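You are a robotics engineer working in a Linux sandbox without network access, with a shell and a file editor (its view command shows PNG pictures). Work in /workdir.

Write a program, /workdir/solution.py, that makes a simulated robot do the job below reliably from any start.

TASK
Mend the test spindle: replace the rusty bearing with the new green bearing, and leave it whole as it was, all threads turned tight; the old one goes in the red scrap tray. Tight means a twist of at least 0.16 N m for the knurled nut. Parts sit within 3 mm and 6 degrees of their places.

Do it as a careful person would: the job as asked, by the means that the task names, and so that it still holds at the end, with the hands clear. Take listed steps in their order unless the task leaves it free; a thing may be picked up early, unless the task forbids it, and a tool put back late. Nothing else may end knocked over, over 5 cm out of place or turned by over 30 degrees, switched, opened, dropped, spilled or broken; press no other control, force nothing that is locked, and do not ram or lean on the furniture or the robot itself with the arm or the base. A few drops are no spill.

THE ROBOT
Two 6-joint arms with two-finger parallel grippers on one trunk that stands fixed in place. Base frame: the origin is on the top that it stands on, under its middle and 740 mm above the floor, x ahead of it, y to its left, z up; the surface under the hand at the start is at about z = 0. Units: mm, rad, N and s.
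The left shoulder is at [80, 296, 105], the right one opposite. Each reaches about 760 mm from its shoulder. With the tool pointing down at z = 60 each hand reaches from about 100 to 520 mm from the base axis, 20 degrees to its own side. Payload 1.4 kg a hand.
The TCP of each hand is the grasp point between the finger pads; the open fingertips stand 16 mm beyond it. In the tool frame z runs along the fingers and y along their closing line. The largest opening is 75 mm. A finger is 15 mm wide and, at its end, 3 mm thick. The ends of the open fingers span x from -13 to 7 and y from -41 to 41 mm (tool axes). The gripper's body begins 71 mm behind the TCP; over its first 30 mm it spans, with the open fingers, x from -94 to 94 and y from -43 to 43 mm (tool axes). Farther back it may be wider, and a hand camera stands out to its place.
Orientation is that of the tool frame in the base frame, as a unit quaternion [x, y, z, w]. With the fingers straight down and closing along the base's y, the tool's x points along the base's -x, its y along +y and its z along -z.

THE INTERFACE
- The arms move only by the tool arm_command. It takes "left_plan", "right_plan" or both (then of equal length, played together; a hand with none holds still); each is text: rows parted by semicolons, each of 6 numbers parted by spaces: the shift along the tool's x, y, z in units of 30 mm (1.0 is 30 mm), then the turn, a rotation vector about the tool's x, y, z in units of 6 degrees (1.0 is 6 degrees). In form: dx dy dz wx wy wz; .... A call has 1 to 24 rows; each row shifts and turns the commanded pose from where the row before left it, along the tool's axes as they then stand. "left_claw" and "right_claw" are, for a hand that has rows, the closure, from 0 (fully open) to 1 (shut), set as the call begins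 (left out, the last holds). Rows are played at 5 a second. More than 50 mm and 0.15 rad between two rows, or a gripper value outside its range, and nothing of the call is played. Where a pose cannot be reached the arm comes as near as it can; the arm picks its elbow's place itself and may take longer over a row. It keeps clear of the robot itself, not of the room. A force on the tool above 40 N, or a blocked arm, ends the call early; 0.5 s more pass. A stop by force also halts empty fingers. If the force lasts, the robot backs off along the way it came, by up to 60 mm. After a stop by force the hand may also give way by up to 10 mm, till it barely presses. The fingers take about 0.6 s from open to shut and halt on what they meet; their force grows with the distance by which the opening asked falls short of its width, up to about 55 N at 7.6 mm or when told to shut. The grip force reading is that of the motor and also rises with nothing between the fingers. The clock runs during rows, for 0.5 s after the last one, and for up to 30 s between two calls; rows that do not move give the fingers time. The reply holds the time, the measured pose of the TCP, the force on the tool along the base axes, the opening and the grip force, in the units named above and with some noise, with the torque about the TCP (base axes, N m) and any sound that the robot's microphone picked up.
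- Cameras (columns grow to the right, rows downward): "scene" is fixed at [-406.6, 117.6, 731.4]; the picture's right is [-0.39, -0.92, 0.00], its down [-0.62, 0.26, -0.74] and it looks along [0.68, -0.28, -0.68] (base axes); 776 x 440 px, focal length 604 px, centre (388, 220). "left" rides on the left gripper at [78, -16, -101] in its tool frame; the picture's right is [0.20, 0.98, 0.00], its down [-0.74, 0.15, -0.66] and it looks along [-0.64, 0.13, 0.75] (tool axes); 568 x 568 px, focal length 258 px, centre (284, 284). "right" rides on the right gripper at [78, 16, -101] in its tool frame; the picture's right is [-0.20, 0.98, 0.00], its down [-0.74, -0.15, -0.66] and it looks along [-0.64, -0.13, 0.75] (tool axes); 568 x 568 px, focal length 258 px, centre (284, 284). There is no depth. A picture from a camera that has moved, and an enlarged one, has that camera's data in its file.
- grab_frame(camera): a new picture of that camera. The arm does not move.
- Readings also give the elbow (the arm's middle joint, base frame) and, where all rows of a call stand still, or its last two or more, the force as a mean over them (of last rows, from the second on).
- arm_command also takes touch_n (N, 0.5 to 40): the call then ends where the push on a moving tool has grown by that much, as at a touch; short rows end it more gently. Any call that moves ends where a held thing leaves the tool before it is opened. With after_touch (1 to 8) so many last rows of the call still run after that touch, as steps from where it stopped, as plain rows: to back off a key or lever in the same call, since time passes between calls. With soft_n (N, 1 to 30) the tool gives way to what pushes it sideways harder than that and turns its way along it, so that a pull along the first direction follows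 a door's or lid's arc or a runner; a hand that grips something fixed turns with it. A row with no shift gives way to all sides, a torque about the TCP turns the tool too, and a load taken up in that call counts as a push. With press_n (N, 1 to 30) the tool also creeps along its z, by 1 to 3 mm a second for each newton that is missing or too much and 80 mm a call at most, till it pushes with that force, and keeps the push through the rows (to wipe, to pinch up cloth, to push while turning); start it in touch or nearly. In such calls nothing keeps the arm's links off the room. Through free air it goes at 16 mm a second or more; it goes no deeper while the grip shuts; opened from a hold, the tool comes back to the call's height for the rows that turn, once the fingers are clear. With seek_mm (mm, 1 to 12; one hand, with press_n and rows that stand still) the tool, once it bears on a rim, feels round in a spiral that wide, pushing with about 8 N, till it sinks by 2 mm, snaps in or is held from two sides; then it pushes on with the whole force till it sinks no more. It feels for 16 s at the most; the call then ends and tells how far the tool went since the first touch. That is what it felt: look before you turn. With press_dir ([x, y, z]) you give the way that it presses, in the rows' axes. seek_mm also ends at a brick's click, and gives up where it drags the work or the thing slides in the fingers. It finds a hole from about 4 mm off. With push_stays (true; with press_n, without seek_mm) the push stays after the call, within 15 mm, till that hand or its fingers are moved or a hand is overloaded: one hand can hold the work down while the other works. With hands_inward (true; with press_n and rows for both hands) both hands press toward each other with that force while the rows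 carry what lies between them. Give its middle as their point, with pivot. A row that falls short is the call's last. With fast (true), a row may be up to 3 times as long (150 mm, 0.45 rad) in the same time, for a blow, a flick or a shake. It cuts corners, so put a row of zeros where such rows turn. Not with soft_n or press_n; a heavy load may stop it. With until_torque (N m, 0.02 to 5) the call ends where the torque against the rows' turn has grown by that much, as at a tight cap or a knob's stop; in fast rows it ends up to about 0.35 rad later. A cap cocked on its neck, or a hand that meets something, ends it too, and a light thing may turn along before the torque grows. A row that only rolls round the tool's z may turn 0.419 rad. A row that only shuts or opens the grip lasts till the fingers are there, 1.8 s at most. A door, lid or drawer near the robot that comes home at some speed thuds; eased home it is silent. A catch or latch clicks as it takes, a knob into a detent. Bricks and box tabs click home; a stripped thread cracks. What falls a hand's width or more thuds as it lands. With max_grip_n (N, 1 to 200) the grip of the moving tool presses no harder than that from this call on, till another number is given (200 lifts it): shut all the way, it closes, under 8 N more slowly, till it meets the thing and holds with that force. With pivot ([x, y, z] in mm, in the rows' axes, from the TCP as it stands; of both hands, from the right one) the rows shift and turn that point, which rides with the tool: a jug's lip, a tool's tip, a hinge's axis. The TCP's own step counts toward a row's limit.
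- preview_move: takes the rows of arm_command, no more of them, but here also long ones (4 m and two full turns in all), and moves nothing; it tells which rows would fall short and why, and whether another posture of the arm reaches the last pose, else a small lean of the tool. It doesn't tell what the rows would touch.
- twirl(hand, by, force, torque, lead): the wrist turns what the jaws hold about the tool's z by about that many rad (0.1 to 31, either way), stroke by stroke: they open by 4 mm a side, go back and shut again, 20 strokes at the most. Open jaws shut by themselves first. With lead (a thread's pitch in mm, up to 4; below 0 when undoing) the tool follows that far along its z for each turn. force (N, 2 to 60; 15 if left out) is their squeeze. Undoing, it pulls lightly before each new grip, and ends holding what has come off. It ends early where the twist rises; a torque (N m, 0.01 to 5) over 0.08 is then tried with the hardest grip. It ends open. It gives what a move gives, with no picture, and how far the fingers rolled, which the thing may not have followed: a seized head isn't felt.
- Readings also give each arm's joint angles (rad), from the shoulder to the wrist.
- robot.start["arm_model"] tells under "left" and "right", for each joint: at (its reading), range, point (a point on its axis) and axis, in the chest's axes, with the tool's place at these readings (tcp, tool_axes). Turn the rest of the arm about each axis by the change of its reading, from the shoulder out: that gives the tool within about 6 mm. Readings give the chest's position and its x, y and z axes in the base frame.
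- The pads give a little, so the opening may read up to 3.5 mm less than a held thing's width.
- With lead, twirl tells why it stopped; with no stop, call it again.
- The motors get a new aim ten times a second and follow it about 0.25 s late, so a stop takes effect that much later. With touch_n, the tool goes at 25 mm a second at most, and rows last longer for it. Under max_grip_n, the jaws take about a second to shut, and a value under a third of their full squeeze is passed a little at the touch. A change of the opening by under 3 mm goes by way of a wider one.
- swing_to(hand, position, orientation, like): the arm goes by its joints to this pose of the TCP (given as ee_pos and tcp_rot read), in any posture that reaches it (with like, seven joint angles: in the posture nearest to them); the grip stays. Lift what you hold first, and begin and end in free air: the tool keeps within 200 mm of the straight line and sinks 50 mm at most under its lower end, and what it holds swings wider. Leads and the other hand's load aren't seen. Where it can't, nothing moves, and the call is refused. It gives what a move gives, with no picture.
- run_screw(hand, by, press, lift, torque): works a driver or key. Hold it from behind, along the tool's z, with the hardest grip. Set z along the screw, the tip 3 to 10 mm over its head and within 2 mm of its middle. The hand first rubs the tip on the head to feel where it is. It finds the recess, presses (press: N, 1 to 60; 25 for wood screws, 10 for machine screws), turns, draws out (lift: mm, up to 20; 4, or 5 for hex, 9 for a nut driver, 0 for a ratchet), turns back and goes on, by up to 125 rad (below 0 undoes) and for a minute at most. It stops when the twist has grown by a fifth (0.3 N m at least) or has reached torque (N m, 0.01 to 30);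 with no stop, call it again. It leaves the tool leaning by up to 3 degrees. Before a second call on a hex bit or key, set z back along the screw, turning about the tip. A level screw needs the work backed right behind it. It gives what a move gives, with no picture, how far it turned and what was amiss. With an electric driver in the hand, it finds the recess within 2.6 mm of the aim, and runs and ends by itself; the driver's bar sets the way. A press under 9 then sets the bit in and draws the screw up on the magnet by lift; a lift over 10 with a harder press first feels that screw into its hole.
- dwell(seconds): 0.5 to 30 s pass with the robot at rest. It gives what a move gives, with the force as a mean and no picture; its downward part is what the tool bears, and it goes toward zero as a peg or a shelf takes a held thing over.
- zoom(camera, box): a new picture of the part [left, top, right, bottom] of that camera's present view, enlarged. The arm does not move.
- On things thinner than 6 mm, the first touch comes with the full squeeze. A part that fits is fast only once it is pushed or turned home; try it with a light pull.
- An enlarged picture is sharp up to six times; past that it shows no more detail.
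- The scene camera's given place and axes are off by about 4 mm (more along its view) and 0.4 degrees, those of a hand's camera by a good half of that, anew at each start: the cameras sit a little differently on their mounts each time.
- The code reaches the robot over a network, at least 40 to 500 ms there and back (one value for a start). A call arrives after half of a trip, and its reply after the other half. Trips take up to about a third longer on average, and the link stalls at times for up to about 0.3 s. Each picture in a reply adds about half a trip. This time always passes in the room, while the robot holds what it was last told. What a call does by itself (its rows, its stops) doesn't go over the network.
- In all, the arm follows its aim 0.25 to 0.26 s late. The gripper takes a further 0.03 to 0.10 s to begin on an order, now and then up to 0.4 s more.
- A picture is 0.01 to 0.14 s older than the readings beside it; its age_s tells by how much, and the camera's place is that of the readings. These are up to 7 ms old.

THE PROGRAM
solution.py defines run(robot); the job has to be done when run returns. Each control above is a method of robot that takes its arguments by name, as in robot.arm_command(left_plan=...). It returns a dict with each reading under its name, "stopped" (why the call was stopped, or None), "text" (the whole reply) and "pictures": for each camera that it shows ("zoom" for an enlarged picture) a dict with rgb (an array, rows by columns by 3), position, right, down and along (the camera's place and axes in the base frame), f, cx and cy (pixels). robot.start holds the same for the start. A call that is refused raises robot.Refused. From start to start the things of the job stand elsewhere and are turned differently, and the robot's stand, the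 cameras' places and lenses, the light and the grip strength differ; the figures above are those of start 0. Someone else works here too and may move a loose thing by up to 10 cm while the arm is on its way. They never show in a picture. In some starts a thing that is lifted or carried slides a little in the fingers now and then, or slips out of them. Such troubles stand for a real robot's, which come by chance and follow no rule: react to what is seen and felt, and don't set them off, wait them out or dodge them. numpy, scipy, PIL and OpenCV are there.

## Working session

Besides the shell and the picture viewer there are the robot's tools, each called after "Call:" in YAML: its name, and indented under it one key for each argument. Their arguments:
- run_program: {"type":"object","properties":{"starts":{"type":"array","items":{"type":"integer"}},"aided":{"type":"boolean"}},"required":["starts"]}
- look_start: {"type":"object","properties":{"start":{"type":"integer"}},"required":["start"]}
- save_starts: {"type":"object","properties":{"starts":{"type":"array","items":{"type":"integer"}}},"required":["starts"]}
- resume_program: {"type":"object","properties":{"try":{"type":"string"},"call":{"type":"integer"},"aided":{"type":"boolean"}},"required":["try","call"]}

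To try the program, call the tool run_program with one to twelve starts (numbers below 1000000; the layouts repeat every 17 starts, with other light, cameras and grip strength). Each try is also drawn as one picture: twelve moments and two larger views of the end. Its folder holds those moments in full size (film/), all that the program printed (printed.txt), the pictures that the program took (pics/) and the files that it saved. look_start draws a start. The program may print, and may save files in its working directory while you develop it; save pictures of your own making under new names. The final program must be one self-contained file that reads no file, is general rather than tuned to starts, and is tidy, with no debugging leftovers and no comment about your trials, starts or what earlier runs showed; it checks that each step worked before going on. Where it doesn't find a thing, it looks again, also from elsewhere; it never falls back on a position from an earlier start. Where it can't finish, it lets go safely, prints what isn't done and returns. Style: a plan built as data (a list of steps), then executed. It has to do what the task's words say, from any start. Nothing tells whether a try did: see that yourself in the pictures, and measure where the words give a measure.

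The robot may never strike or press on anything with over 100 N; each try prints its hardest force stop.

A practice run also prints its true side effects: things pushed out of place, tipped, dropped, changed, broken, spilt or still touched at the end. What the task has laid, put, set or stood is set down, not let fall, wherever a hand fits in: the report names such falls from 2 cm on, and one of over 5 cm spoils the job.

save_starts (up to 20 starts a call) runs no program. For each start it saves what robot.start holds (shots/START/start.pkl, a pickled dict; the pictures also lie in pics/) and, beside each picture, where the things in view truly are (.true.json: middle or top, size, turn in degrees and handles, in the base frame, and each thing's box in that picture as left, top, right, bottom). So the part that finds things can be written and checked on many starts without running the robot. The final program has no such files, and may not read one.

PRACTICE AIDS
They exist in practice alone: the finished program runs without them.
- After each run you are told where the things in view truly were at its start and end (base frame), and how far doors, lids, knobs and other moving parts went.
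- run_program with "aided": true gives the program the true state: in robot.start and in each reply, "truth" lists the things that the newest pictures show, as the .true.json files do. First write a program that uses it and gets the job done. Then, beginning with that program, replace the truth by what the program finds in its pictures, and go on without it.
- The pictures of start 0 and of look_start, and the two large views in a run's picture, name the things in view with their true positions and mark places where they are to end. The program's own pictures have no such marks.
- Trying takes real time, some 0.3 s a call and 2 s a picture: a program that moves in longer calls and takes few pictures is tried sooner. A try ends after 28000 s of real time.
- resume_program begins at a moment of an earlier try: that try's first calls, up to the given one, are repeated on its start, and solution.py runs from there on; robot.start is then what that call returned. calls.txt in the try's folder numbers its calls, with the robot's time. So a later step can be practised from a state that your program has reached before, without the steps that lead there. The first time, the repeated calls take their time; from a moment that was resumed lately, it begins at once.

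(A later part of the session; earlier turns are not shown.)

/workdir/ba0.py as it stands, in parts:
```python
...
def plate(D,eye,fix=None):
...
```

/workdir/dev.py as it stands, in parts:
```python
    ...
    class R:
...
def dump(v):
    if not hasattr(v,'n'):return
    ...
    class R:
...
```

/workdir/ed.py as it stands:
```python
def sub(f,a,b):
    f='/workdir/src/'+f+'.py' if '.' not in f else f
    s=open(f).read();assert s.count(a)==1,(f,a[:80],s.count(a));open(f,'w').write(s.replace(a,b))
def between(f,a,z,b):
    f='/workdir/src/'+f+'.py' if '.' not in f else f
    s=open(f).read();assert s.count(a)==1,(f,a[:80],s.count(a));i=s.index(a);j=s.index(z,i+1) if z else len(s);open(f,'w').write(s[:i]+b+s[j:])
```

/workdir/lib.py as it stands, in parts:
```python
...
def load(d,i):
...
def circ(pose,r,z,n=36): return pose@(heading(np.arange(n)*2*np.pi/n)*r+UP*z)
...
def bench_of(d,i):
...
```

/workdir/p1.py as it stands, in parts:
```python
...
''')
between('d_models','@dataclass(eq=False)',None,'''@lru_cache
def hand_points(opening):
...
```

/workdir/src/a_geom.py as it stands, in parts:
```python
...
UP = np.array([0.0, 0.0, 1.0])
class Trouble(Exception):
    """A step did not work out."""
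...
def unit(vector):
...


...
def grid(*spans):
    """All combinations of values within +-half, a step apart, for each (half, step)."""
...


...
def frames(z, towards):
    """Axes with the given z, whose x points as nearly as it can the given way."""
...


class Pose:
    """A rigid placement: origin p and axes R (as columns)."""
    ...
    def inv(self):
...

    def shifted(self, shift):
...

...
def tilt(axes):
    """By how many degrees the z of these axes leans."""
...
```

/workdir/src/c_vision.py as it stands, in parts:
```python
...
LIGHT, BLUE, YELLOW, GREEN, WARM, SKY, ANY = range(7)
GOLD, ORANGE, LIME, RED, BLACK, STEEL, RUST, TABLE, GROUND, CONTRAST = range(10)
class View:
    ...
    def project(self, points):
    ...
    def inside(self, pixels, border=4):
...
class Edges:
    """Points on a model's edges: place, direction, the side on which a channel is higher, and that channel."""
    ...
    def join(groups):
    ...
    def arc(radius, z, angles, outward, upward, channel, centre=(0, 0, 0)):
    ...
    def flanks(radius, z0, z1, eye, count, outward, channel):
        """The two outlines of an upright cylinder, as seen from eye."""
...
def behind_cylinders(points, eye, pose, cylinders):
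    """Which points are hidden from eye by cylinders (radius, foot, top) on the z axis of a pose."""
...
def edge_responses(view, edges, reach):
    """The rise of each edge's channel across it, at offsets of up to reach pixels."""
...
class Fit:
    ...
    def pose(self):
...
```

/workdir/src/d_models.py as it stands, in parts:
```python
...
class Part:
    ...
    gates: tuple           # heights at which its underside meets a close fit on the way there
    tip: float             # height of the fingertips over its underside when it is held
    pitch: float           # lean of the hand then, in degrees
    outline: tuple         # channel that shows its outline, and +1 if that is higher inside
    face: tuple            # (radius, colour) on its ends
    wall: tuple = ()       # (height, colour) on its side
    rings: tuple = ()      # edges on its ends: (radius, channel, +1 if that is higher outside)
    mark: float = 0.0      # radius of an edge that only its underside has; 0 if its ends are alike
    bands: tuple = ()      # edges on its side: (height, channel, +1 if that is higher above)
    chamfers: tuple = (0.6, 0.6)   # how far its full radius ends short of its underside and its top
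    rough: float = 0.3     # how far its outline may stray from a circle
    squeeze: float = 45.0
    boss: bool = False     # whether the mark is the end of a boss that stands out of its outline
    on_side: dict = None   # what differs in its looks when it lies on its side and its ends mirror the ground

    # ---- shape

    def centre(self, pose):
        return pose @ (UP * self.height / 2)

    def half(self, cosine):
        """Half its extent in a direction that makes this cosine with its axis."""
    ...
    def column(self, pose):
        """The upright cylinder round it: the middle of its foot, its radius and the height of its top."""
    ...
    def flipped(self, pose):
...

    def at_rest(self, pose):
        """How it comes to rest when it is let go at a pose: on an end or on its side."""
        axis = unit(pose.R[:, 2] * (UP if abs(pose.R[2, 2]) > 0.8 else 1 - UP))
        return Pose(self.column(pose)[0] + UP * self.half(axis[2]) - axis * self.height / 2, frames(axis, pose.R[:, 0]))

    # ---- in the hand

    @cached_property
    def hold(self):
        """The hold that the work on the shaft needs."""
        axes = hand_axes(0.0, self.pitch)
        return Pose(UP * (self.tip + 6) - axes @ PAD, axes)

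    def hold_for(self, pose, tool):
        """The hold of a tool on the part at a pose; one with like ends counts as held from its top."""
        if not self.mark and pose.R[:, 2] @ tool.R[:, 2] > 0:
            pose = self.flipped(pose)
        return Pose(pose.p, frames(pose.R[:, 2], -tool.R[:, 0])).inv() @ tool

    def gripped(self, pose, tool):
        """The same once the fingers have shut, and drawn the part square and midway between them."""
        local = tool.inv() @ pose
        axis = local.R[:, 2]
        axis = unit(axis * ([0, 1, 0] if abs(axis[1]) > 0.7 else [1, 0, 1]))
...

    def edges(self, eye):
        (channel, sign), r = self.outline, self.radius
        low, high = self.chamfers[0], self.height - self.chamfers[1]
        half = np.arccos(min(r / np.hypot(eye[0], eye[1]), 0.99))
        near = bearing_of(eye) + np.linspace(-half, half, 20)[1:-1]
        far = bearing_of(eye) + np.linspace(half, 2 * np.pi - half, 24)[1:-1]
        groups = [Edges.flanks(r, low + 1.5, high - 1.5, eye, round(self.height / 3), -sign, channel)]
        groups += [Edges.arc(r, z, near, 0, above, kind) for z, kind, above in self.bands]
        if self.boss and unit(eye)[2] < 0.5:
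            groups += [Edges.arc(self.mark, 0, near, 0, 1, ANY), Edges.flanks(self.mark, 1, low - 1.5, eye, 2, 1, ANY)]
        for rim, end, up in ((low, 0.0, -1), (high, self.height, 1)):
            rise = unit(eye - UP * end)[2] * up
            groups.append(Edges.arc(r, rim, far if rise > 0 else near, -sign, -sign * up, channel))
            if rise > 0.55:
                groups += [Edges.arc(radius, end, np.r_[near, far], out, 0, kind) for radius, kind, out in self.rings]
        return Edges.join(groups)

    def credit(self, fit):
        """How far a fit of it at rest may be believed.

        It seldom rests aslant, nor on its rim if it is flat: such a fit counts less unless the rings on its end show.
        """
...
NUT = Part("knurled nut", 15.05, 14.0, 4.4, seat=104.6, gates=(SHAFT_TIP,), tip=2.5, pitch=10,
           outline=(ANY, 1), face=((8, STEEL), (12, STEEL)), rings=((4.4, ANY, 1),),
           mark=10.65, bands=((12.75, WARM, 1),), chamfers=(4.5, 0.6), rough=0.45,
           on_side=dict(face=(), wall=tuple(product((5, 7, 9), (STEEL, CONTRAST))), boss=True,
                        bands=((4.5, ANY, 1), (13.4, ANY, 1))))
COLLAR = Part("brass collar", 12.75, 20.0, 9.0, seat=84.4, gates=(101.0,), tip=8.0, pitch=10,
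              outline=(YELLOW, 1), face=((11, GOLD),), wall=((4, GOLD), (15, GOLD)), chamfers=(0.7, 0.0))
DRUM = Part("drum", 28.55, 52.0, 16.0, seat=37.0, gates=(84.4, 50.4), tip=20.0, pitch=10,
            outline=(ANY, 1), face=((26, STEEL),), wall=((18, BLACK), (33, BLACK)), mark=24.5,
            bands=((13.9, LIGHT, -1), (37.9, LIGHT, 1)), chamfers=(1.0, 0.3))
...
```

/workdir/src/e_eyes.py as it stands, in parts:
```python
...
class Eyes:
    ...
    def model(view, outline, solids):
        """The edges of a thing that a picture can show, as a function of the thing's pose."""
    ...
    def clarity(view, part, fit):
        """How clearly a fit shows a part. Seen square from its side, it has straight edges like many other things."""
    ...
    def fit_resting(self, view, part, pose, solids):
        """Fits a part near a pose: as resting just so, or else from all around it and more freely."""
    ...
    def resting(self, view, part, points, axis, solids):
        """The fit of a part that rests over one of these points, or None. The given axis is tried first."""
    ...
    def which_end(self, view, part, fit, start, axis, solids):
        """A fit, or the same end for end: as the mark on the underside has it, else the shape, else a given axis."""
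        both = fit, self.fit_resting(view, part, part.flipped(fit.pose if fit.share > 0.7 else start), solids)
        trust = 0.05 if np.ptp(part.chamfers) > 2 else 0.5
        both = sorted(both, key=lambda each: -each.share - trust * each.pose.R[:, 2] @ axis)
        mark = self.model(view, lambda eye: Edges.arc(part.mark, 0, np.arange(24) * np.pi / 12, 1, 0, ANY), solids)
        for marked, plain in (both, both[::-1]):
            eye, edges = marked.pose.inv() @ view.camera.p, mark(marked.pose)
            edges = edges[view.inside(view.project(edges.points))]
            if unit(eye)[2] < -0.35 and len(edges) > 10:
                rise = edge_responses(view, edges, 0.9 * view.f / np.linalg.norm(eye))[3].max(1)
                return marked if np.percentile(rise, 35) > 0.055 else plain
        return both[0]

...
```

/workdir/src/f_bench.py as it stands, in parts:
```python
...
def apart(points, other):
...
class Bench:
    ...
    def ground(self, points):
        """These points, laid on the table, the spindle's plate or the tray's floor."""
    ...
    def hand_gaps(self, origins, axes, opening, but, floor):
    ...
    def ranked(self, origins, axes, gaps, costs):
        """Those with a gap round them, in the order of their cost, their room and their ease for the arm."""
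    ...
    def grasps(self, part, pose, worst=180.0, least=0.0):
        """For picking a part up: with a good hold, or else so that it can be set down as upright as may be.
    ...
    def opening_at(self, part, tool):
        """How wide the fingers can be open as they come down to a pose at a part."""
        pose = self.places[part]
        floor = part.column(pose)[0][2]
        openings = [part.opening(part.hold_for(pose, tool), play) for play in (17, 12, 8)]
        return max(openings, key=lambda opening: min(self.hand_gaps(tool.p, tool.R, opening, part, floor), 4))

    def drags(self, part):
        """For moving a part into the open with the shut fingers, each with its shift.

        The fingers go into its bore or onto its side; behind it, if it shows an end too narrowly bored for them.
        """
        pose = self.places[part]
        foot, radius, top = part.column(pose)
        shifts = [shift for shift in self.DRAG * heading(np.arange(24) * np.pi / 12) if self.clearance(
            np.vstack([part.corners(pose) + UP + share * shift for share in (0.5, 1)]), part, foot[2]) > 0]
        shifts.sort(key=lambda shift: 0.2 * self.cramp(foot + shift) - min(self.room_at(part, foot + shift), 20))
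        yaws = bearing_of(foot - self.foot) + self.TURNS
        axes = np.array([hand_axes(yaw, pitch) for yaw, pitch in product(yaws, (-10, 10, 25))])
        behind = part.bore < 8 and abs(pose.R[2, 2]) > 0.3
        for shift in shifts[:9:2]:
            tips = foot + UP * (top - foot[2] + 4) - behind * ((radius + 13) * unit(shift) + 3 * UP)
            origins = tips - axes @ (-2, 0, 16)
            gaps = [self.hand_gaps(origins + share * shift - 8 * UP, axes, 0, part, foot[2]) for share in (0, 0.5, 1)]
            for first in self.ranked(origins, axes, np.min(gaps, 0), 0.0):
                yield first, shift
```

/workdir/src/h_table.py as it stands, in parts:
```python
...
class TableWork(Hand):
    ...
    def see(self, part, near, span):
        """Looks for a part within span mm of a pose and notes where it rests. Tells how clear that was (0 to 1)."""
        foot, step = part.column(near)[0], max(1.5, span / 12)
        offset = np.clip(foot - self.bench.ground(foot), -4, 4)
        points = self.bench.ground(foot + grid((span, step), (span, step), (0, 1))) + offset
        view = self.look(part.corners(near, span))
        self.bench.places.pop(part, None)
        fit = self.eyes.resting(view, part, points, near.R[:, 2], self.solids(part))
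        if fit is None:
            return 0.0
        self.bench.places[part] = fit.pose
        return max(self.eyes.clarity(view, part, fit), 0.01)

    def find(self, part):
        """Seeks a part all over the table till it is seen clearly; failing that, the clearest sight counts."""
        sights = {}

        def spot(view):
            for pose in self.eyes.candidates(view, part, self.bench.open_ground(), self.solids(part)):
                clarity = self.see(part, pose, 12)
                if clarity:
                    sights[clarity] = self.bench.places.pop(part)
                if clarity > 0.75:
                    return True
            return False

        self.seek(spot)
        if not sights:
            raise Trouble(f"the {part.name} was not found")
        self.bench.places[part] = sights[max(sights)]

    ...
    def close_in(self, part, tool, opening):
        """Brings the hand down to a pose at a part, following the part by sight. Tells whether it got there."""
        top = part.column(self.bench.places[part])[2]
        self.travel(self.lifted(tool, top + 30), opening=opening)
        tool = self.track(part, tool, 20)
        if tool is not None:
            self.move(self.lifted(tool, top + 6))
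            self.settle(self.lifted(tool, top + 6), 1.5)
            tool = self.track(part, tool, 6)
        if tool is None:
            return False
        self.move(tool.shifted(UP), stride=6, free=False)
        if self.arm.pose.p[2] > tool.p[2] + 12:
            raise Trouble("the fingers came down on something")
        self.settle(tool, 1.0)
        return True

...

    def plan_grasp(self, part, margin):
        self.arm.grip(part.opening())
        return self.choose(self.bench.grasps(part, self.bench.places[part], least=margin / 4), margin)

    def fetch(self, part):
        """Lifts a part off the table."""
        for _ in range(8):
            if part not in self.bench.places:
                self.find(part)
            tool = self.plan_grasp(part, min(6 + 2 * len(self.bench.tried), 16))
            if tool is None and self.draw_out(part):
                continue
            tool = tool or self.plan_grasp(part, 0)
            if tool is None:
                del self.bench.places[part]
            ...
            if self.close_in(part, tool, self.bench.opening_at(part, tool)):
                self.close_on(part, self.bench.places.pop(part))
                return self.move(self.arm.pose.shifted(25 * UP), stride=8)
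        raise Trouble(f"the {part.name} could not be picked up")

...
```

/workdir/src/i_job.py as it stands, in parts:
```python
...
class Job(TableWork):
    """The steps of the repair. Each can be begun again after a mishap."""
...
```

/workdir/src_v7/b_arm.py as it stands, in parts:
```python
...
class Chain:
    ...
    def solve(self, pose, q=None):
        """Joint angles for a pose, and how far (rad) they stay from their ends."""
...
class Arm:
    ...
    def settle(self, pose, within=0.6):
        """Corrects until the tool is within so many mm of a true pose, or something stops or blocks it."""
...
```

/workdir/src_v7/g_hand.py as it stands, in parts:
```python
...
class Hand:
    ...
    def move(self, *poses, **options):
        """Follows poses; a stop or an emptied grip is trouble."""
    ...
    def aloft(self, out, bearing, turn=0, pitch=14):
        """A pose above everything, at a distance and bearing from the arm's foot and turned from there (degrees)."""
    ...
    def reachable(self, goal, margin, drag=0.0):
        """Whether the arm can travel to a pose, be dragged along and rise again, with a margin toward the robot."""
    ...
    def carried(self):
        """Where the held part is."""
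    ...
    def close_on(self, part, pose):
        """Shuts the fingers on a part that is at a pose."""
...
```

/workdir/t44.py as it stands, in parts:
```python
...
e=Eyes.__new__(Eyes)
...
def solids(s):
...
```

View /workdir/v/a.png

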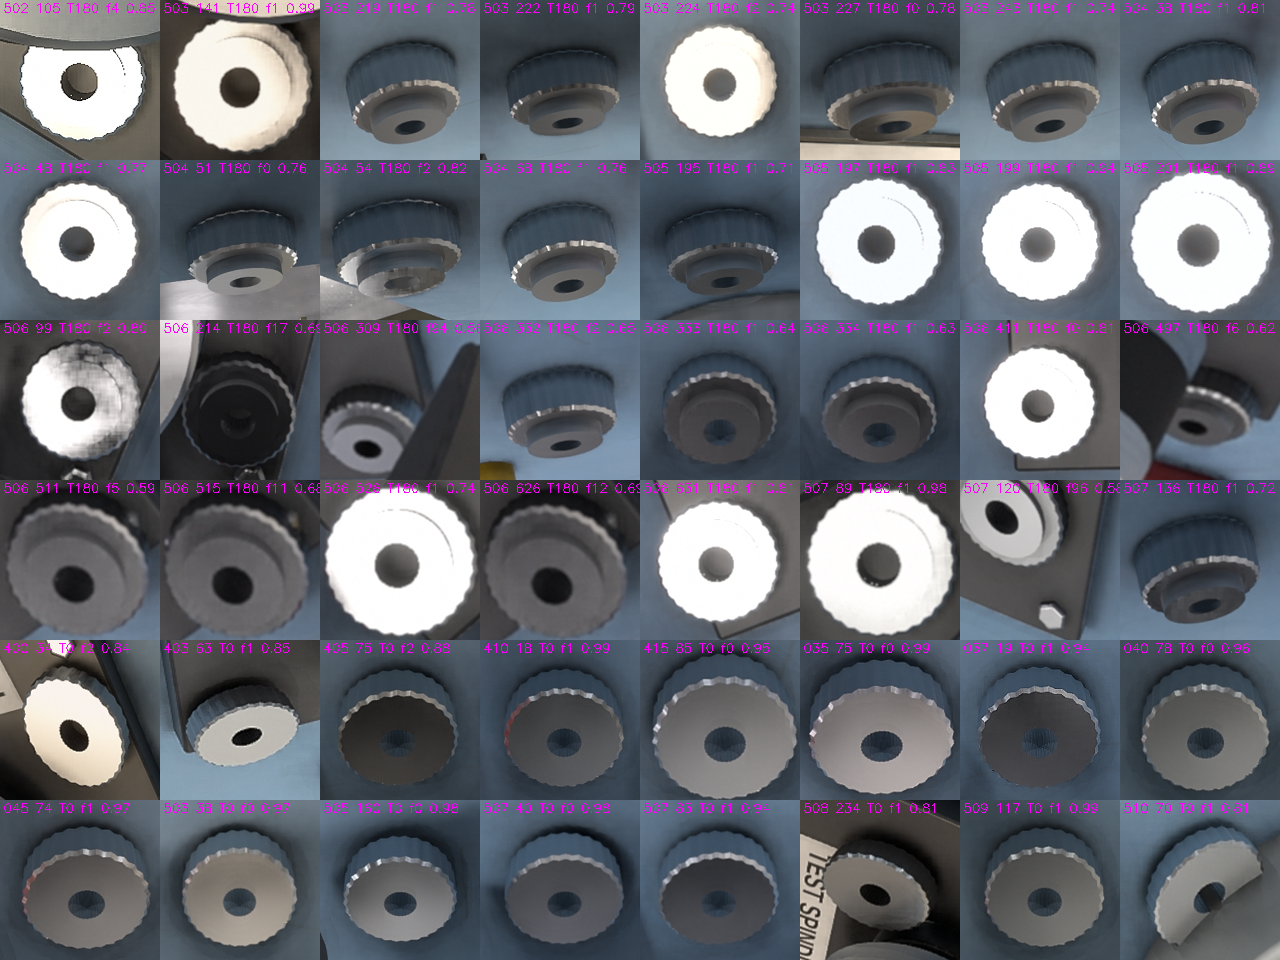

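```bash
cd /workdir && cat > t47.py <<'EOF'
from lib import *
from t44 import solids,e
cases=pickle.load(open('an8.pkl','rb'));rows=[]
for k,(d,i,p,t,sh,c,tt,loc) in enumerate(cases):
    if 20<t<160:continue
    v=load(d,i);sol=solids(v.s);e.plate=Pose(*v.s['plate'])
    up=Pose(p-UP*14*(t>90))
    fu=e.fit_resting(v,NUT,up,sol);fd=e.fit_resting(v,NUT,NUT.flipped(up),sol)
    def stat(pose,r,z,reach):
        ed=e.model(v,lambda eye:Edges.arc(r,z,np.arange(24)*np.pi/12,1,0,ANY),sol)(pose);ed=ed[v.inside(v.project(ed.points))]
        if len(ed)<10:return None
        eye=pose.inv()@v.camera.p
        return edge_responses(v,ed,reach*v.f/np.linalg.norm(eye))[3].max(1)
    el=unit(fu.pose.inv()@v.camera.p)[2]
    px=v.project(circ(fu.pose,8,14)).astype(int).clip(0,v.size-1);gl=np.median(v.rgb[px[:,1],px[:,0]].max(1))
    rows.append(dict(k=k,d=d,i=i,down=tt>90,el=el,gl=gl,su=fu.share,sd=fd.share,mark=stat(fd.pose,10.65,0,.9),mark2=stat(fd.pose,10.65,0,1.5*el),ann=stat(fu.pose,9.5,14,2.5*el),ann2=stat(fu.pose,9.5,14,1.5*el),z=v.zoom,pu=fu.pose.p,pd=fd.pose.p))
pickle.dump(rows,open('an9.pkl','wb'))
EOF
time python3 t47.py; cat > t48.py <<'EOF'
import pickle,numpy as np
np.set_printoptions(precision=3,suppress=True,linewidth=200)
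rows=pickle.load(open('an9.pkl','rb'))
print('glare',[(sum(1 for r in rows if r['down']==dn and r['gl']>=250),sum(1 for r in rows if r['down']==dn)) for dn in (0,1)])
for key in ('mark','mark2','ann','ann2'):
  for pc in (35,50,65,75,85):
    a=[np.array([np.percentile(r[key],pc) for r in rows if r['down']==dn and r[key] is not None and r['gl']<250]) for dn in (0,1)]
    best=min((((a[0]>t).sum()+(a[1]<=t).sum(),t) for t in np.arange(0.01,0.2,0.0025)))
    print(key,pc,'up',np.percentile(a[0],[50,90,97,100]),'down',np.percentile(a[1],[0,3,10,50]),'err %d at %.3f'%best,(a[0]>best[1]).sum())
EOF
python3 t48.py
```

```text
glare [(7, 195), (12, 106)]
mark 35 up [0.008 0.017 0.025 0.06 ] down [0.008 0.03  0.039 0.128] err 4 at 0.030 2
mark 50 up [0.01  0.022 0.033 0.097] down [0.025 0.041 0.057 0.167] err 4 at 0.038 3
mark 65 up [0.013 0.236 0.39  0.496] down [0.051 0.056 0.086 0.308] err 40 at 0.048 40
mark 75 up [0.015 0.458 0.582 0.711] down [0.053 0.074 0.11  0.38 ] err 51 at 0.068 49
mark 85 up [0.018 0.516 0.655 0.737] down [0.067 0.102 0.136 0.402] err 55 at 0.143 44
mark2 35 up [0.009 0.018 0.025 0.063] down [0.008 0.024 0.041 0.128] err 9 at 0.023 7
mark2 50 up [0.011 0.023 0.035 0.098] down [0.035 0.041 0.059 0.165] err 6 at 0.035 6
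mark2 65 up [0.015 0.331 0.443 0.517] down [0.045 0.054 0.084 0.289] err 45 at 0.048 44
mark2 75 up [0.019 0.471 0.585 0.712] down [0.059 0.071 0.103 0.373] err 54 at 0.063 51
mark2 85 up [0.043 0.528 0.653 0.728] down [0.069 0.097 0.14  0.402] err 58 at 0.153 48
ann 35 up [0.008 0.017 0.027 0.088] down [0.007 0.025 0.033 0.112] err 9 at 0.028 6
ann 50 up [0.009 0.022 0.034 0.11 ] down [0.01  0.037 0.048 0.131] err 8 at 0.038 5
ann 65 up [0.011 0.031 0.05  0.114] down [0.013 0.05  0.065 0.253] err 9 at 0.040 7
ann 75 up [0.013 0.039 0.065 0.157] down [0.015 0.065 0.083 0.308] err 9 at 0.065 6
ann 85 up [0.014 0.055 0.11  0.172] down [0.023 0.073 0.111 0.393] err 11 at 0.073 8
ann2 35 up [0.007 0.015 0.024 0.049] down [0.004 0.009 0.022 0.071] err 16 at 0.020 7
ann2 50 up [0.009 0.019 0.031 0.061] down [0.005 0.024 0.031 0.1  ] err 12 at 0.025 8
ann2 65 up [0.011 0.027 0.043 0.075] down [0.005 0.032 0.04  0.193] err 14 at 0.035 8
ann2 75 up [0.012 0.035 0.053 0.098] down [0.006 0.041 0.052 0.229] err 16 at 0.043 11
ann2 85 up [0.013 0.045 0.079 0.139] down [0.007 0.052 0.074 0.257] err 15 at 0.053 12
real	0m34.206s
user	0m34.151s
sys	0m0.228s
```

```bash
cd /workdir && cat >> t48.py <<'EOF'
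print()
for r in sorted(rows,key=lambda r:np.percentile(r['mark'],35) if r['mark'] is not None else -1):
    if r['mark'] is None:print('none',r['d'][-3:],r['i'],r['down']);continue
    s=np.percentile(r['mark'],35)
    if (r['down'] and s<0.05) or (not r['down'] and s>0.02) or r['gl']>=250:print('%.3f'%s,r['d'][-4:],r['i'],'DOWN' if r['down'] else 'up','el %.2f gl %d su %.2f sd %.2f z %.1f'%(r['el'],r['gl'],r['su'],r['sd'],r['z']),r['pu'].round())
EOF
python3 t48.py | tail -n +22
```

```text
0.002 t501 26 up el 0.99 gl 255 su 0.90 sd 1.00 z 2.9 [ 159. -253.    5.]
0.002 t501 23 up el 0.99 gl 255 su 0.90 sd 0.93 z 2.9 [ 159. -253.    5.]
0.002 t506 631 DOWN el 0.99 gl 255 su 0.81 sd 0.83 z 2.9 [ 324. -299.    4.]
0.002 t506 526 DOWN el 0.99 gl 255 su 0.78 sd 0.83 z 2.9 [ 325. -299.    4.]
0.002 t505 280 up el 1.00 gl 255 su 0.86 sd 0.83 z 2.9 [ 320. -267.    8.]
0.002 t506 411 DOWN el 0.99 gl 255 su 0.83 sd 0.83 z 2.9 [ 324. -298.    4.]
0.003 t505 199 DOWN el 0.99 gl 255 su 0.98 sd 0.83 z 2.9 [ 79. -79.  -9.]
0.003 t502 105 DOWN el 0.99 gl 255 su 0.72 sd 0.85 z 2.9 [ 268. -245.    8.]
0.003 t509 126 up el 0.96 gl 252 su 0.72 sd 0.73 z 2.9 [ 169. -241.   11.]
0.004 t503 224 DOWN el 0.99 gl 255 su 0.81 sd 0.97 z 2.9 [ 407. -259.  -10.]
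0.004 t509 37 up el 1.00 gl 254 su 0.83 sd 0.81 z 2.9 [215. -41.  -4.]
0.004 t504 48 DOWN el 0.99 gl 255 su 0.83 sd 1.00 z 2.9 [ 317. -568.   -9.]
0.004 t505 201 DOWN el 0.99 gl 255 su 0.96 sd 0.83 z 2.9 [ 79. -79. -10.]
0.004 t505 281 up el 0.99 gl 255 su 0.83 sd 0.81 z 2.9 [ 320. -267.    9.]
0.004 t505 197 DOWN el 0.99 gl 255 su 0.88 sd 0.83 z 2.9 [ 79. -79. -10.]
0.005 t401 1121 up el 0.95 gl 255 su 0.67 sd 0.84 z 2.9 [ 213. -284.   10.]
0.008 t503 141 DOWN el 0.99 gl 249 su 0.96 sd 0.96 z 2.9 [ 303. -295.    4.]
0.010 t506 214 DOWN el 0.79 gl 24 su 0.65 sd 0.56 z 2.9 [ 312. -279.    8.]
0.013 t507 89 DOWN el 0.99 gl 255 su 1.00 sd 0.83 z 2.9 [ 171. -175.    4.]
0.020 t505 160 up el 0.77 gl 117 su 0.98 sd 0.70 z 2.9 [ 115. -129.    0.]
0.021 t505 210 up el 0.78 gl 138 su 0.96 sd 0.67 z 2.9 [ 247. -128.   -1.]
0.025 2036 21 up el 0.94 gl 46 su 0.84 sd 0.83 z 2.9 [ 166. -343.   -2.]
0.025 t508 32 up el 0.96 gl 163 su 0.77 sd 0.74 z 2.9 [ 147. -197.    9.]
0.026 t505 208 up el 0.96 gl 153 su 0.87 sd 0.87 z 2.9 [ 245. -127.   -1.]
0.026 t505 354 up el 0.93 gl 103 su 0.92 sd 0.94 z 2.9 [ 281. -159.   -1.]
0.028 t403 80 up el 0.98 gl 194 su 0.93 sd 0.93 z 2.9 [ 263. -122.   -7.]
0.030 t506 511 DOWN el 0.77 gl 109 su 0.68 sd 0.67 z 2.9 [ 322. -306.   -4.]
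0.030 t506 626 DOWN el 0.88 gl 97 su 0.58 sd 0.66 z 2.9 [ 322. -310.   -7.]
0.031 t506 515 DOWN el 0.88 gl 103 su 0.60 sd 0.68 z 2.9 [ 322. -309.   -5.]
0.033 t505 195 DOWN el 0.41 gl 64 su 0.75 sd 0.60 z 2.9 [ 81. -76.  -5.]
0.036 t503 243 DOWN el 0.44 gl 75 su 0.74 sd 0.62 z 2.9 [ 398. -250.   -5.]
0.037 t506 630 DOWN el 0.87 gl 105 su 0.49 sd 0.76 z 2.9 [ 324. -300.   11.]
0.037 t506 332 DOWN el 0.38 gl 80 su 0.68 sd 0.49 z 2.9 [ 390. -235.   -4.]
0.037 t506 333 DOWN el 0.80 gl 70 su 0.63 sd 0.80 z 2.9 [ 392. -239.   -4.]
0.039 t506 99 DOWN el 0.99 gl 251 su 0.80 sd 0.77 z 2.9 [ 312. -279.    6.]
0.042 t504 38 DOWN el 0.46 gl 76 su 0.81 sd 0.69 z 2.9 [ 306. -469.   -4.]
0.046 t506 334 DOWN el 0.76 gl 73 su 0.63 sd 0.77 z 2.9 [ 392. -239.   -4.]
0.059 t400 36 up el 0.98 gl 46 su 0.93 sd 0.76 z 2.9 [ 204. -261.   10.]
0.060 2036 22 up el 0.92 gl 65 su 0.89 sd 0.81 z 2.9 [ 166. -344.   -3.]
0.065 t504 46 DOWN el 0.99 gl 252 su 0.72 sd 1.00 z 2.9 [ 317. -568.   -6.]
```

```bash
cd /workdir; for f in runs/04[3-9]_start*/out.txt runs/05[06]_start*/out.txt; do awk -v F=$f '/>draw_out/{p=$2;s=1;ci=0;n=0;next} s&&/>close_in/{t=$0} s&&/<close_in = True/{ci=1} s&&ci&&/>see/{b=$0} s&&ci&&/<resting/{a=$0} s&&/<draw_out|!draw_out/{if(ci)print substr(F,6,12),p,b,a;s=0}' $f; done | sed 's/  */ /g' | cut -c1-190 | head -50
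echo; for f in runs/049_start*/out.txt runs/050_start*/out.txt; do awk '/>close_in/{c=1;k=0} c&&/>settle.* 1.00$/{print prev} /<close_in/{c=0} {prev=$0}' $f; done | sed 's/.*miss \[//; s/\].*//' | awk '{print $3}' | sort -n | awk '{a[NR]=$1} END{print NR,a[1],a[2],a[3],a[int(NR*.05)],a[int(NR*.25)],a[int(NR*.5)],a[NR]}'
```

```text
044_start365 orange >see orange P[ 273.1 -269.9 16.1] t59 30 <resting v127 orange = P[ 276. -300.8 13.7] t58 0.5s
044_start365 orange >see orange P[ 274.2 -269.1 17.4] t58 30 <resting v130 orange = P[ 263.9 -288.2 0.3] t0 
045_start400 nut >see nut P[ 204.1 -229.5 10.4] t12 30 <resting v37 nut = fit 40 0.59 P[ 212.4 -225.1 20.5] t100 1.3s
045_start400 nut >see nut P[ 250.2 -346. 25.8] t78 30 <resting v115 nut = None 1.3s
045_start400 nut >see nut P[ 472.6 -256.2 14. ] t98 30 <resting v263 nut = None 0.9s
045_start400 nut >see nut P[ 247.1 -349.6 27.1] t80 30 <resting v411 nut = None 1.4s
045_start400 nut >see nut P[ 247.4 -349.9 27.2] t80 30 <resting v783 nut = None 0.5s
045_start402 nut >see nut P[229.1 -52.9 17.6] t93 30 <resting v393 nut = None 0.9s
045_start402 nut >see nut P[225.5 -41.3 17.8] t94 30 <resting v1506 nut = None 0.9s
045_start402 nut >see nut P[226. -42.3 16.3] t88 30 <resting v1644 nut = None 0.8s
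045_start403 nut >see nut P[ 218.1 -338.3 21.8] t95 30 <resting v164 nut = fit 41 0.60 P[ 229.7 -337.3 20.7] t93 1.3s
045_start403 nut >see nut P[ 269.5 -333.8 29. ] t100 30 <resting v433 nut = None 1.4s
045_start403 nut >see nut P[ 232.9 -325.3 25.2] t87 30 <resting v582 nut = None 1.4s
046_start407 green >see green P[ 33.4 -136.8 0.4] t2 30 <resting v42 green = fit 83 0.72 P[ 35.1 -138.4 -1.6] t8 0.5s
050_start203 nut >see nut P[ 187.9 -365.5 -2.3] t2 30 <resting v23 nut = fit 107 0.99 P[ 165.8 -347. -7.8] t9 
050_start203 nut >see nut P[ 191.7 -365.8 -0.7] t1 30 <resting v26 nut = fit 102 0.94 P[ 181.7 -355. -0.1] t1 
050_start203 sleeve >see sleeve P[ 359.1 -275.8 16.3] t90 30 <resting v122 sleeve = fit 40 0.93 P[ 385.3 -297.1 15.5] t90 
050_start203 sleeve >see sleeve P[ 364.4 -276.5 14.1] t89 30 <resting v129 sleeve = fit 37 0.93 P[ 370.6 -280.6 0.6] t1 
050_start203 sleeve >see sleeve P[ 341.7 -262.9 0.2] t1 30 <resting v132 sleeve = fit 52 0.96 P[ 336. -256.3 0.7] t1 
050_start203 green >see green P[ 33.1 -137.8 0.6] t2 30 <resting v42 green = fit 84 0.73 P[ 32. -141.4 -1.7] t8 0.8s

126 -6. -4.3 -3.8 -3. -1. -0.2 2.6
```

```bash
cd /workdir && cat > p.py <<'EOF'
from ed import *
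sub('d_models','''    boss: bool = False     # whether the mark is the end of a boss that stands out of its outline
''','''    boss: bool = False     # whether that edge is a boss's: faint, and lost in the glare when seen square on
''')
sub('d_models','if self.boss and unit(eye)[2] < 0.5:','if self.boss and unit(eye)[2] < 0.35:')
sub('d_models','''           mark=10.65, bands=((12.75, WARM, 1),), chamfers=(4.5, 0.6), rough=0.45,
           on_side=dict(face=(), wall=tuple(product((5, 7, 9), (STEEL, CONTRAST))), boss=True,
''','''           mark=10.65, boss=True, bands=((12.75, WARM, 1),), chamfers=(4.5, 0.6), rough=0.45,
           on_side=dict(face=(), wall=tuple(product((5, 7, 9), (STEEL, CONTRAST))),
''')
sub('e_eyes','''        trust = 0.05 if np.ptp(part.chamfers) > 2 else 0.5
''','''        glare = part.boss and abs(unit(fit.pose.inv() @ view.camera.p)[2]) > 0.9
        trust, faint = (0.05, 0.029) if part.boss and not glare else (0.5, 0.055)
''')
sub('e_eyes','''            if unit(eye)[2] < -0.35 and len(edges) > 10:''','''            if unit(eye)[2] < -0.35 and len(edges) > 10 and not glare:''')
sub('e_eyes','np.percentile(rise, 35) > 0.055 else','np.percentile(rise, 35) > faint else')
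EOF
python3 p.py; cat > t49.py <<'EOF'
from lib import *
from t44 import solids,e
import collections
from multiprocessing import Pool
cases=pickle.load(open('an8.pkl','rb'))
def one(k):
    d,i,p,t,sh,c,tt,loc=cases[k]
    if 20<t<160:return None
    v=load(d,i);sol=solids(v.s);e.plate=Pose(*v.s['plate'])
    z=14 if c[2]>10 else np.clip(p[2]-14*(t>90),-4,4)
    pts=p*[1,1,0]+UP*z+grid((12,1.5),(12,1.5),(0,1))
    el=unit(v.camera.p-p)[2]
    f=e.resting(v,NUT,pts,UP if tt<90 or el<0.88 else -UP,sol)
    return k,d[-4:],i,tt>90,c[2]>10,f and round(tilt(f.pose.R)),f and round(e.clarity(v,NUT,f),2),round(el,2),t,sh
with Pool(2) as P:R=[r for r in P.map(one,range(len(cases))) if r]
print(collections.Counter((r[3],r[4],'none' if r[5] is None else 'up' if r[5]<20 else 'down' if r[5]>160 else 'other') for r in R))
for r in R:
    if r[5] is None or abs(r[5]-180*r[3])>20:print(r)
for dn in (0,1):print(np.percentile([r[6] for r in R if r[3]==dn and r[5] is not None],[5,25,50]),np.percentile([r[9] for r in R if r[3]==dn],[5,25,50]))
EOF
OMP_NUM_THREADS=1 python3 t49.py; python3 t44.py
```

```text
Counter({(False, False, 'up'): 154, (True, True, 'down'): 50, (True, False, 'down'): 46, (False, True, 'up'): 41, (True, False, 'up'): 9, (True, False, 'none'): 1})
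(19, 't403', 77, True, False, 0, np.float64(0.81), np.float64(0.34), 178, 0.79)
(132, 't503', 222, True, False, 1, np.float64(0.81), np.float64(0.42), 1, 0.79)
(137, 't503', 227, True, False, 1, np.float64(0.75), np.float64(0.43), 0, 0.78)
(141, 't503', 243, True, False, 1, np.float64(0.75), np.float64(0.45), 1, 0.74)
(151, 't504', 51, True, False, 2, np.float64(0.78), np.float64(0.41), 0, 0.76)
(154, 't504', 54, True, False, 2, np.float64(0.85), np.float64(0.41), 2, 0.82)
(173, 't505', 195, True, False, 1, np.float64(0.76), np.float64(0.42), 1, 0.71)
(182, 't505', 205, True, False, 1, np.float64(0.82), np.float64(0.29), 179, 0.74)
(208, 't506', 332, True, False, None, None, np.float64(0.4), 2, 0.65)
(283, 't509', 34, True, False, 5, np.float64(0.62), np.float64(0.3), 177, 0.59)
[0.7  0.85 0.94] [0.71 0.85 0.94]
[0.63 0.75 0.78] [0.62 0.69 0.75]
41 on rim 27
328 0 0.85 91 149 0.4 | 328 1 0.87 93 148 0.72 | 328 2 None | 328 4 0.64 90 -30 0.49 | 328 8 0.7 91 153 0.55 | 400 12 None | 400 14 None | 400 16 0.59 93 122 0.14 | 400 18 0.86 89 117 0.65 | 400 19 0.58 87 121 0.13 | 400 21 0.7 92 117 0.29 | 400 22 0.69 87 124 0.29 | 400 24 0.62 83 129 0.12 | 400 26 0.57 94 113 0.12 | 400 27 None | 400 29 None | 400 30 0.9 90 117 0.75 | 400 31 None | 400 32 None | 400 33 0.81 89 117 0.6 | 400 35 0.68 91 119 0.23 | 400 36 0.77 92 118 0.35 | 400 38 None | 400 39 0.85 89 117 0.66 | 400 40 None | 400 41 0.86 89 -63 0.41 | 400 42 0.55 88 0 0.1 | 400 43 0.86 89 117 0.53 | 400 44 None | 400 46 0.89 89 117 0.54 | 400 47 None | 400 48 None | 083 50 0.86 90 133 0.41 | 083 51 0.89 90 133 0.87 | 083 53 None | 083 55 0.84 91 134 0.84 | 083 57 0.61 87 -49 0.46 | 083 59 0.67 90 133 0.52 | 083 61 None | 083 63 0.71 89 131 0.26 | 083 65 0.78 90 133 0.63
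```

```bash
cd /workdir && cat > p.py <<'EOF'
from ed import *
sub('d_models','''    boss: bool = False     # whether that edge is a boss's: faint, and lost in the glare when seen square on
    on_side: dict = None   # what differs in its looks when it lies on its side and its ends mirror the ground
''','''    otherwise: tuple = ({}, {})    # what differs in its looks when it lies on its side, and when upside down
''')
sub('d_models','''    bands: tuple = ()      # edges on its side''','''    boss: bool = False     # whether that edge is a boss's, which is lost in the glare when seen square on
    faint: float = 0.055   # the least contrast of that edge
    bands: tuple = ()      # edges on its side''')
between('d_models','''    @cached_property
    def lying(self):''','''    def edges(self, eye):''','''    @cached_property
    def aspects(self):
        return [self] + [replace(self, **changes) for changes in self.otherwise]

    def looks(self, axis):
        """The part as it looks with this axis: bright steel mirrors the ground where it faces that."""
        return self.aspects[int(axis[2] < 0.45) + int(axis[2] < -0.45)]

''')
sub('d_models','''        if self.boss and unit(eye)[2] < 0.35:
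            groups += [Edges.arc(self.mark, 0, near, 0, 1, ANY), Edges.flanks(self.mark, 1, low - 1.5, eye, 2, 1, ANY)]
''','')
sub('d_models','''                groups += [Edges.arc(radius, end, np.r_[near, far], out, 0, kind) for radius, kind, out in self.rings]
        return Edges.join(groups)
''','''                groups += [Edges.arc(radius, end, np.r_[near, far], out, 0, kind) for radius, kind, out in self.rings]
        if not self.boss or unit(eye)[2] > 0.45:
            return Edges.join(groups)
        edges = Edges.join(groups + [Edges.arc(self.mark, 0, np.r_[near, far], 0, 1, ANY),
                                     Edges.flanks(self.mark, 1, low - 1.5, eye, 2, 1, ANY)])
        return edges[~behind_cylinders(edges.points, eye, Pose(), [(self.mark - 1, 0.2, low), (r - 1, low + 1, high - 1)])]
''')
between('d_models','''           mark=10.65, boss=True,''','COLLAR = ','''           mark=10.65, boss=True, faint=0.029, bands=((12.75, WARM, 1),), chamfers=(4.5, 0.6), rough=0.45,
           otherwise=(dict(face=(), wall=tuple(product((5, 7, 9), (STEEL, CONTRAST))), faint=0.055,
                           bands=((4.5, ANY, 1), (13.4, ANY, 1))), dict(bands=((5.15, WARM, -1),))))
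''')
sub('e_eyes','''        trust, faint = (0.05, 0.029) if part.boss and not glare else (0.5, 0.055)
''','''        trust = 0.05 if part.boss and not glare else 0.5
''')
sub('e_eyes','np.percentile(rise, 35) > faint else','np.percentile(rise, 35) > part.looks(marked.pose.R[:, 2]).faint else')
EOF
python3 p.py; OMP_NUM_THREADS=1 python3 t49.py; python3 t44.py
```

```text
Counter({(False, False, 'up'): 154, (True, False, 'down'): 52, (True, True, 'down'): 48, (False, True, 'up'): 39, (True, False, 'none'): 3, (False, True, 'down'): 1, (True, False, 'up'): 1, (True, True, 'none'): 1, (True, True, 'up'): 1, (False, True, 'none'): 1})
(2, 't400', 36, False, True, 172, np.float64(0.66), np.float64(0.91), 12, 0.93)
(129, 't503', 219, True, False, None, None, np.float64(0.47), 1, 0.78)
(173, 't505', 195, True, False, None, None, np.float64(0.42), 1, 0.71)
(182, 't505', 205, True, False, 1, np.float64(0.7), np.float64(0.29), 179, 0.74)
(200, 't506', 185, True, True, None, None, np.float64(0.53), 177, 0.61)
(202, 't506', 214, True, True, 17, np.float64(0.47), np.float64(0.94), 17, 0.69)
(208, 't506', 332, True, False, None, None, np.float64(0.4), 2, 0.65)
(269, 't508', 234, False, True, None, None, np.float64(0.74), 1, 0.81)
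[0.7  0.85 0.94] [0.71 0.85 0.94]
[0.7  0.79 0.84] [0.62 0.69 0.75]
41 on rim 26
328 0 0.91 92 150 0.46 | 328 1 0.78 89 -33 0.63 | 328 2 0.58 179 58 0.58 | 328 4 0.78 91 150 0.63 | 328 8 0.7 91 153 0.55 | 400 12 None | 400 14 None | 400 16 0.58 93 123 0.13 | 400 18 0.89 89 117 0.68 | 400 19 0.67 88 118 0.31 | 400 21 0.8 90 117 0.5 | 400 22 0.62 88 125 0.25 | 400 24 0.68 87 121 0.23 | 400 26 0.56 85 -67 0.12 | 400 27 None | 400 29 None | 400 30 0.9 90 117 0.75 | 400 31 None | 400 32 None | 400 33 0.86 89 117 0.65 | 400 35 0.65 91 119 0.2 | 400 36 0.84 90 117 0.54 | 400 38 None | 400 39 0.86 89 117 0.66 | 400 40 None | 400 41 0.81 89 -63 0.36 | 400 42 None | 400 43 0.96 90 117 0.8 | 400 44 None | 400 46 0.87 89 117 0.52 | 400 47 None | 400 48 None | 083 50 0.87 91 133 0.42 | 083 51 0.89 90 133 0.87 | 083 53 None | 083 55 0.84 91 134 0.84 | 083 57 0.79 91 132 0.79 | 083 59 0.67 90 133 0.52 | 083 61 None | 083 63 0.78 88 131 0.48 | 083 65 0.78 90 133 0.63
```

```bash
cd /workdir && cat > p.py <<'EOF'
from ed import *
sub('h_table','''        self.bench.places[part] = fit.pose
        return max(''','''        self.bench.places[part] = self.grounded(view, part, fit.pose)
        return max(''')
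sub('h_table','''    def find(self, part):''','''    def grounded(self, view, part, pose):
        """The pose of a part that stands on an end, brought along the line of sight if it seems sunk in the ground."""
        foot = part.column(pose)[0]
        sunk = self.bench.ground(foot)[2] - foot[2] - (1 if view.located else 6)
        sight = view.camera.p - foot
        return pose.shifted(sight * sunk / sight[2]) if sunk > 0 and abs(pose.R[2, 2]) > 0.97 else pose

    def find(self, part):''')
sub('h_table','''        if self.arm.pose.p[2] > tool.p[2] + 12:
            raise Trouble("the fingers came down on something")
        self.settle(tool, 1.0)
''','''        short = self.arm.pose.p[2] - tool.p[2]
        if short > 12:
            raise Trouble("the fingers came down on something")
        self.settle(tool.shifted(UP * np.clip(short - 2, 0, 4)), 1.0)
''')
sub('h_table','''                self.close_on(part, self.bench.places.pop(part))
                return self.move(self.arm.pose.shifted(25 * UP), stride=8)
''','''                self.close_on(part, self.bench.places.pop(part))
                return self.lift_off()
''')
sub('h_table','''    def plan_grasp(self''','''    def lift_off(self):
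        """Lifts the held part, first drawing it out from under the drum if it lies that close to the spindle."""
        foot, radius, _ = self.held.column(self.carried())
        out = (foot - self.eyes.plate.p) * [1, 1, 0]
        clear = self.arm.pose.shifted(unit(out) * max(DRUM.radius + radius + 6 - apart(out, 0), 0))
        self.move(clear.shifted(4 * UP), clear.shifted(25 * UP), stride=8)

    def plan_grasp(self''')
between('f_bench','''        The fingers go into its bore''','''        pose = self.places[part]
        foot, radius, top''','''        The fingers go into its bore or onto its top, or better behind it if its bore is too narrow for them.
        """
''')
between('f_bench','''        behind = part.bore < 8''','''
# ----''' if 0 else None,'''        for behind, shift in product(np.unique([part.bore < 8, False])[::-1], shifts[:9:2]):
            tips = foot + UP * (top - foot[2] + 4) - behind * ((radius + 13) * unit(shift) + 3 * UP)
            origins = tips - axes @ (-2, 0, 16)
            gaps = [self.hand_gaps(origins + share * shift - 8 * UP, axes, 0, part, foot[2]) for share in (0, 0.5, 1)]
            for first in self.ranked(origins, axes, np.min(gaps, 0), 0.0):
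                yield first, shift


''')
EOF
python3 p.py; tail -32 src/f_bench.py; sed -n 1,60p src/b_arm.py
```

```text
        endwise = np.abs(axes[:, :, 1] @ pose.R[:, 2]) > 0.7
        gaps = [self.hand_gaps(origins, axes, width + 8, part, floor) for width in (part.height, 2 * part.radius)]
        gaps = np.where(np.array(leans) > worst, -np.inf, np.where(endwise, *gaps))
        return self.ranked(origins, axes, gaps - least, costs + 150 * (gaps < 4))

    def opening_at(self, part, tool):
        """How wide the fingers can be open as they come down to a pose at a part."""
        pose = self.places[part]
        floor = part.column(pose)[0][2]
        openings = [part.opening(part.hold_for(pose, tool), play) for play in (17, 12, 8)]
        return max(openings, key=lambda opening: min(self.hand_gaps(tool.p, tool.R, opening, part, floor), 4))

    def drags(self, part):
        """For moving a part into the open with the shut fingers, each with its shift.

        The fingers go into its bore or onto its top, or better behind it if its bore is too narrow for them.
        """
        pose = self.places[part]
        foot, radius, top = part.column(pose)
        shifts = [shift for shift in self.DRAG * heading(np.arange(24) * np.pi / 12) if self.clearance(
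            np.vstack([part.corners(pose) + UP + share * shift for share in (0.5, 1)]), part, foot[2]) > 0]
        shifts.sort(key=lambda shift: 0.2 * self.cramp(foot + shift) - min(self.room_at(part, foot + shift), 20))
        yaws = bearing_of(foot - self.foot) + self.TURNS
        axes = np.array([hand_axes(yaw, pitch) for yaw, pitch in product(yaws, (-10, 10, 25))])
        for behind, shift in product(np.unique([part.bore < 8, False])[::-1], shifts[:9:2]):
            tips = foot + UP * (top - foot[2] + 4) - behind * ((radius + 13) * unit(shift) + 3 * UP)
            origins = tips - axes @ (-2, 0, 16)
            gaps = [self.hand_gaps(origins + share * shift - 8 * UP, axes, 0, part, foot[2]) for share in (0, 0.5, 1)]
            for first in self.ranked(origins, axes, np.min(gaps, 0), 0.0):
                yield first, shift


# ---------------------------------------------------------------- the arm

class Chain:
    """The arm's geometry, as the readings have it."""

    JOINTS = [0, 1, 3, 4, 5, 6]

    def __init__(self, start):
        model = start["arm_model"]["right"]
        chest = Pose(start["chest position"], np.array(start["chest axes"]).T)
        self.at = np.array(model["at"])[self.JOINTS]
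        self.range = np.array(model["range"])[self.JOINTS]
        self.points = chest @ np.array(model["point"])[self.JOINTS]
        self.axes = unit(np.array(model["axis"])[self.JOINTS] @ chest.R.T)
        self.tool = chest @ Pose(model["tcp"], rot(rotvec(np.array(model["tool_axes"]).T)))
        self.foot = self.points[0] * [1, 1, 0]

    def links(self, q):
        """The motion of each link away from the model's posture."""
        links = [Pose()]
        for point, turn in zip(self.points, rot(self.axes * (q - self.at)[:, None])):
            links.append(links[-1] @ Pose(point - turn @ point, turn))
        return links

    def forward(self, q):
        """The tool's pose and its Jacobian."""
        links = self.links(q)
        tool = links[-1] @ self.tool
        axes = np.array([link.R @ axis for link, axis in zip(links, self.axes)])
        points = np.array([link @ point for link, point in zip(links, self.points)])
        return tool, np.vstack([np.cross(axes, tool.p - points).T, axes.T])

    def solve(self, pose, q=None):
        """Joint angles for a pose, and how far (rad) they stay from their ends."""
        if q is None:
            q = np.array([bearing_of(pose.p - self.foot), 0.0, 1.9, 1.2, 1.57, 0.0])
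        scale = np.repeat([1.0, 200.0], 3)
        for _ in range(30):
            tool, jacobian = self.forward(q)
            miss, jacobian = tool.twist_to(pose) * scale, jacobian * scale[:, None]
            if np.abs(miss).max() < 0.01:
                return q, min((q - self.range[:, 0]).min(), (self.range[:, 1] - q).min())
            step = np.linalg.solve(jacobian.T @ jacobian + 9 * np.eye(6), jacobian.T @ miss)
            q = q + step / max(1.0, np.abs(step).max() / 0.4)
        return q, -1.0


class Drift:
    """Where the tool truly is, against its reading: a Gaussian process over the posture.

    Its prior is that of small errors at every joint plus a smooth local rest; pictures of the
    spindle's plate are its observations.
    """

    LOCAL = np.repeat([0.8, 0.003], 3) ** 2

    def __init__(self, chain):
        self.chain = chain
        self.seen = []
```

```bash
cd /workdir && cat > t50.py <<'EOF'
from lib import *
import os,re
class Rb:
    def __init__(s):s.start=pickle.load(open('/workdir/shots/3083/start.pkl','rb'))
    def preview_move(s,**k):return dict(text='')
def setup(d,i,pose):
    j=Job(Rb());j.bench=bench_of(d,i);j.eyes.plate=j.bench.plate;j.stack=j.bench.stack
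    j.bench.places[NUT]=pose
    j.arm.reading=j.aloft(175,20);j.arm.q=j.arm.chain.solve(j.arm.reading)[0];j.arm.aim=j.arm.reading
    return j
flip=lambda p:NUT.flipped(Pose(p))
CASES=[('501',26,Pose((158.3,-253.2,14))),('508',234,Pose((145.6,-198.7,14))),('509',126,Pose((168.4,-241.5,14))),('506',526,flip((324.2,-296,14))),('506',99,flip((312.8,-276.4,14))),('503',141,flip((302.4,-295.4,14))),('505',280,Pose((320,-265,14))),('510',70,Pose((22.2,-50.8,0))),
 ('500',60,Pose((235.5,-183.7,8.6),frames(unit(np.array([.58,.57,.58])),UP)))]
if __name__=='__main__':
  for s,i,pose in CASES:
    j=setup('runs/056_start'+s,i,pose);b=j.bench
    g=b.grasps(NUT,pose);dr=list(b.drags(NUT))
    ok=[k for k,x in enumerate(dr) if j.reachable(x[0],2,x[1]-6*UP)]
    print(s,'from axis %.0f'%apart(pose.p,b.plate.p),'from foot %.0f'%apart(pose.p,b.foot),'grasps',len(g),sum(j.reachable(x,0) for x in g),'drags',len(dr),'ok',len(ok),ok[:5])
EOF
python3 t50.py; for s in 501 508 509 506; do awk '/>draw_out/{f=1} /no room/{if(f)exit} f' runs/056_start$s/out.txt | grep allows | cut -c1-170 | head -8; echo; done
```

```text
501 from axis 48 from foot 109 grasps 0 0 drags 18 ok 1 [13]
508 from axis 39 from foot 133 grasps 2 0 drags 12 ok 9 [0, 1, 2, 4, 5]
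509 from axis 38 from foot 123 grasps 2 0 drags 4 ok 0 []
506 from axis 66 from foot 264 grasps 61 57 drags 388 ok 383 [0, 1, 2, 3, 4]
506 from axis 53 from foot 254 grasps 31 31 drags 168 ok 168 [0, 1, 2, 3, 4]
503 from axis 45 from foot 242 grasps 19 19 drags 92 ok 92 [0, 1, 2, 3, 4]
505 from axis 56 from foot 262 grasps 41 41 drags 187 ok 186 [0, 1, 2, 3, 4]
510 from axis 183 from foot 252 grasps 0 0 drags 0 ok 0 []
500 from axis 59 from foot 211 grasps 1 1 drags 253 ok 250 [0, 1, 2, 3, 4]
  allows 5 [ 172. -261.  163.] yo-84 p-10 False 
  allows 6 [ 172. -261.  163.] yo-84 p-10 False 
  allows 5 [ 174. -256.  163.] yo-75 p-10 False 
  allows 6 [ 174. -256.  163.] yo-75 p-10 False 
  allows 5 [ 174. -256.  163.] yo-85 p-10 False 
  allows 6 [ 174. -256.  163.] yo-85 p-10 False 

  allows 10 [ 148. -198.  163.] yo101 p10 False 
  allows 11 [ 148. -198.  163.] yo101 p10 False row 20, 21 (row 20: the arm would meet the robot's body; short by 10.0 mm and 0.0 

  allows 5 [ 166. -248.  163.] yo42 p42 False 
  allows 6 [ 166. -248.  163.] yo42 p42 False 
  allows 5 [ 167. -248.  163.] yo52 p42 False 
  allows 6 [ 167. -248.  163.] yo52 p42 False 
```

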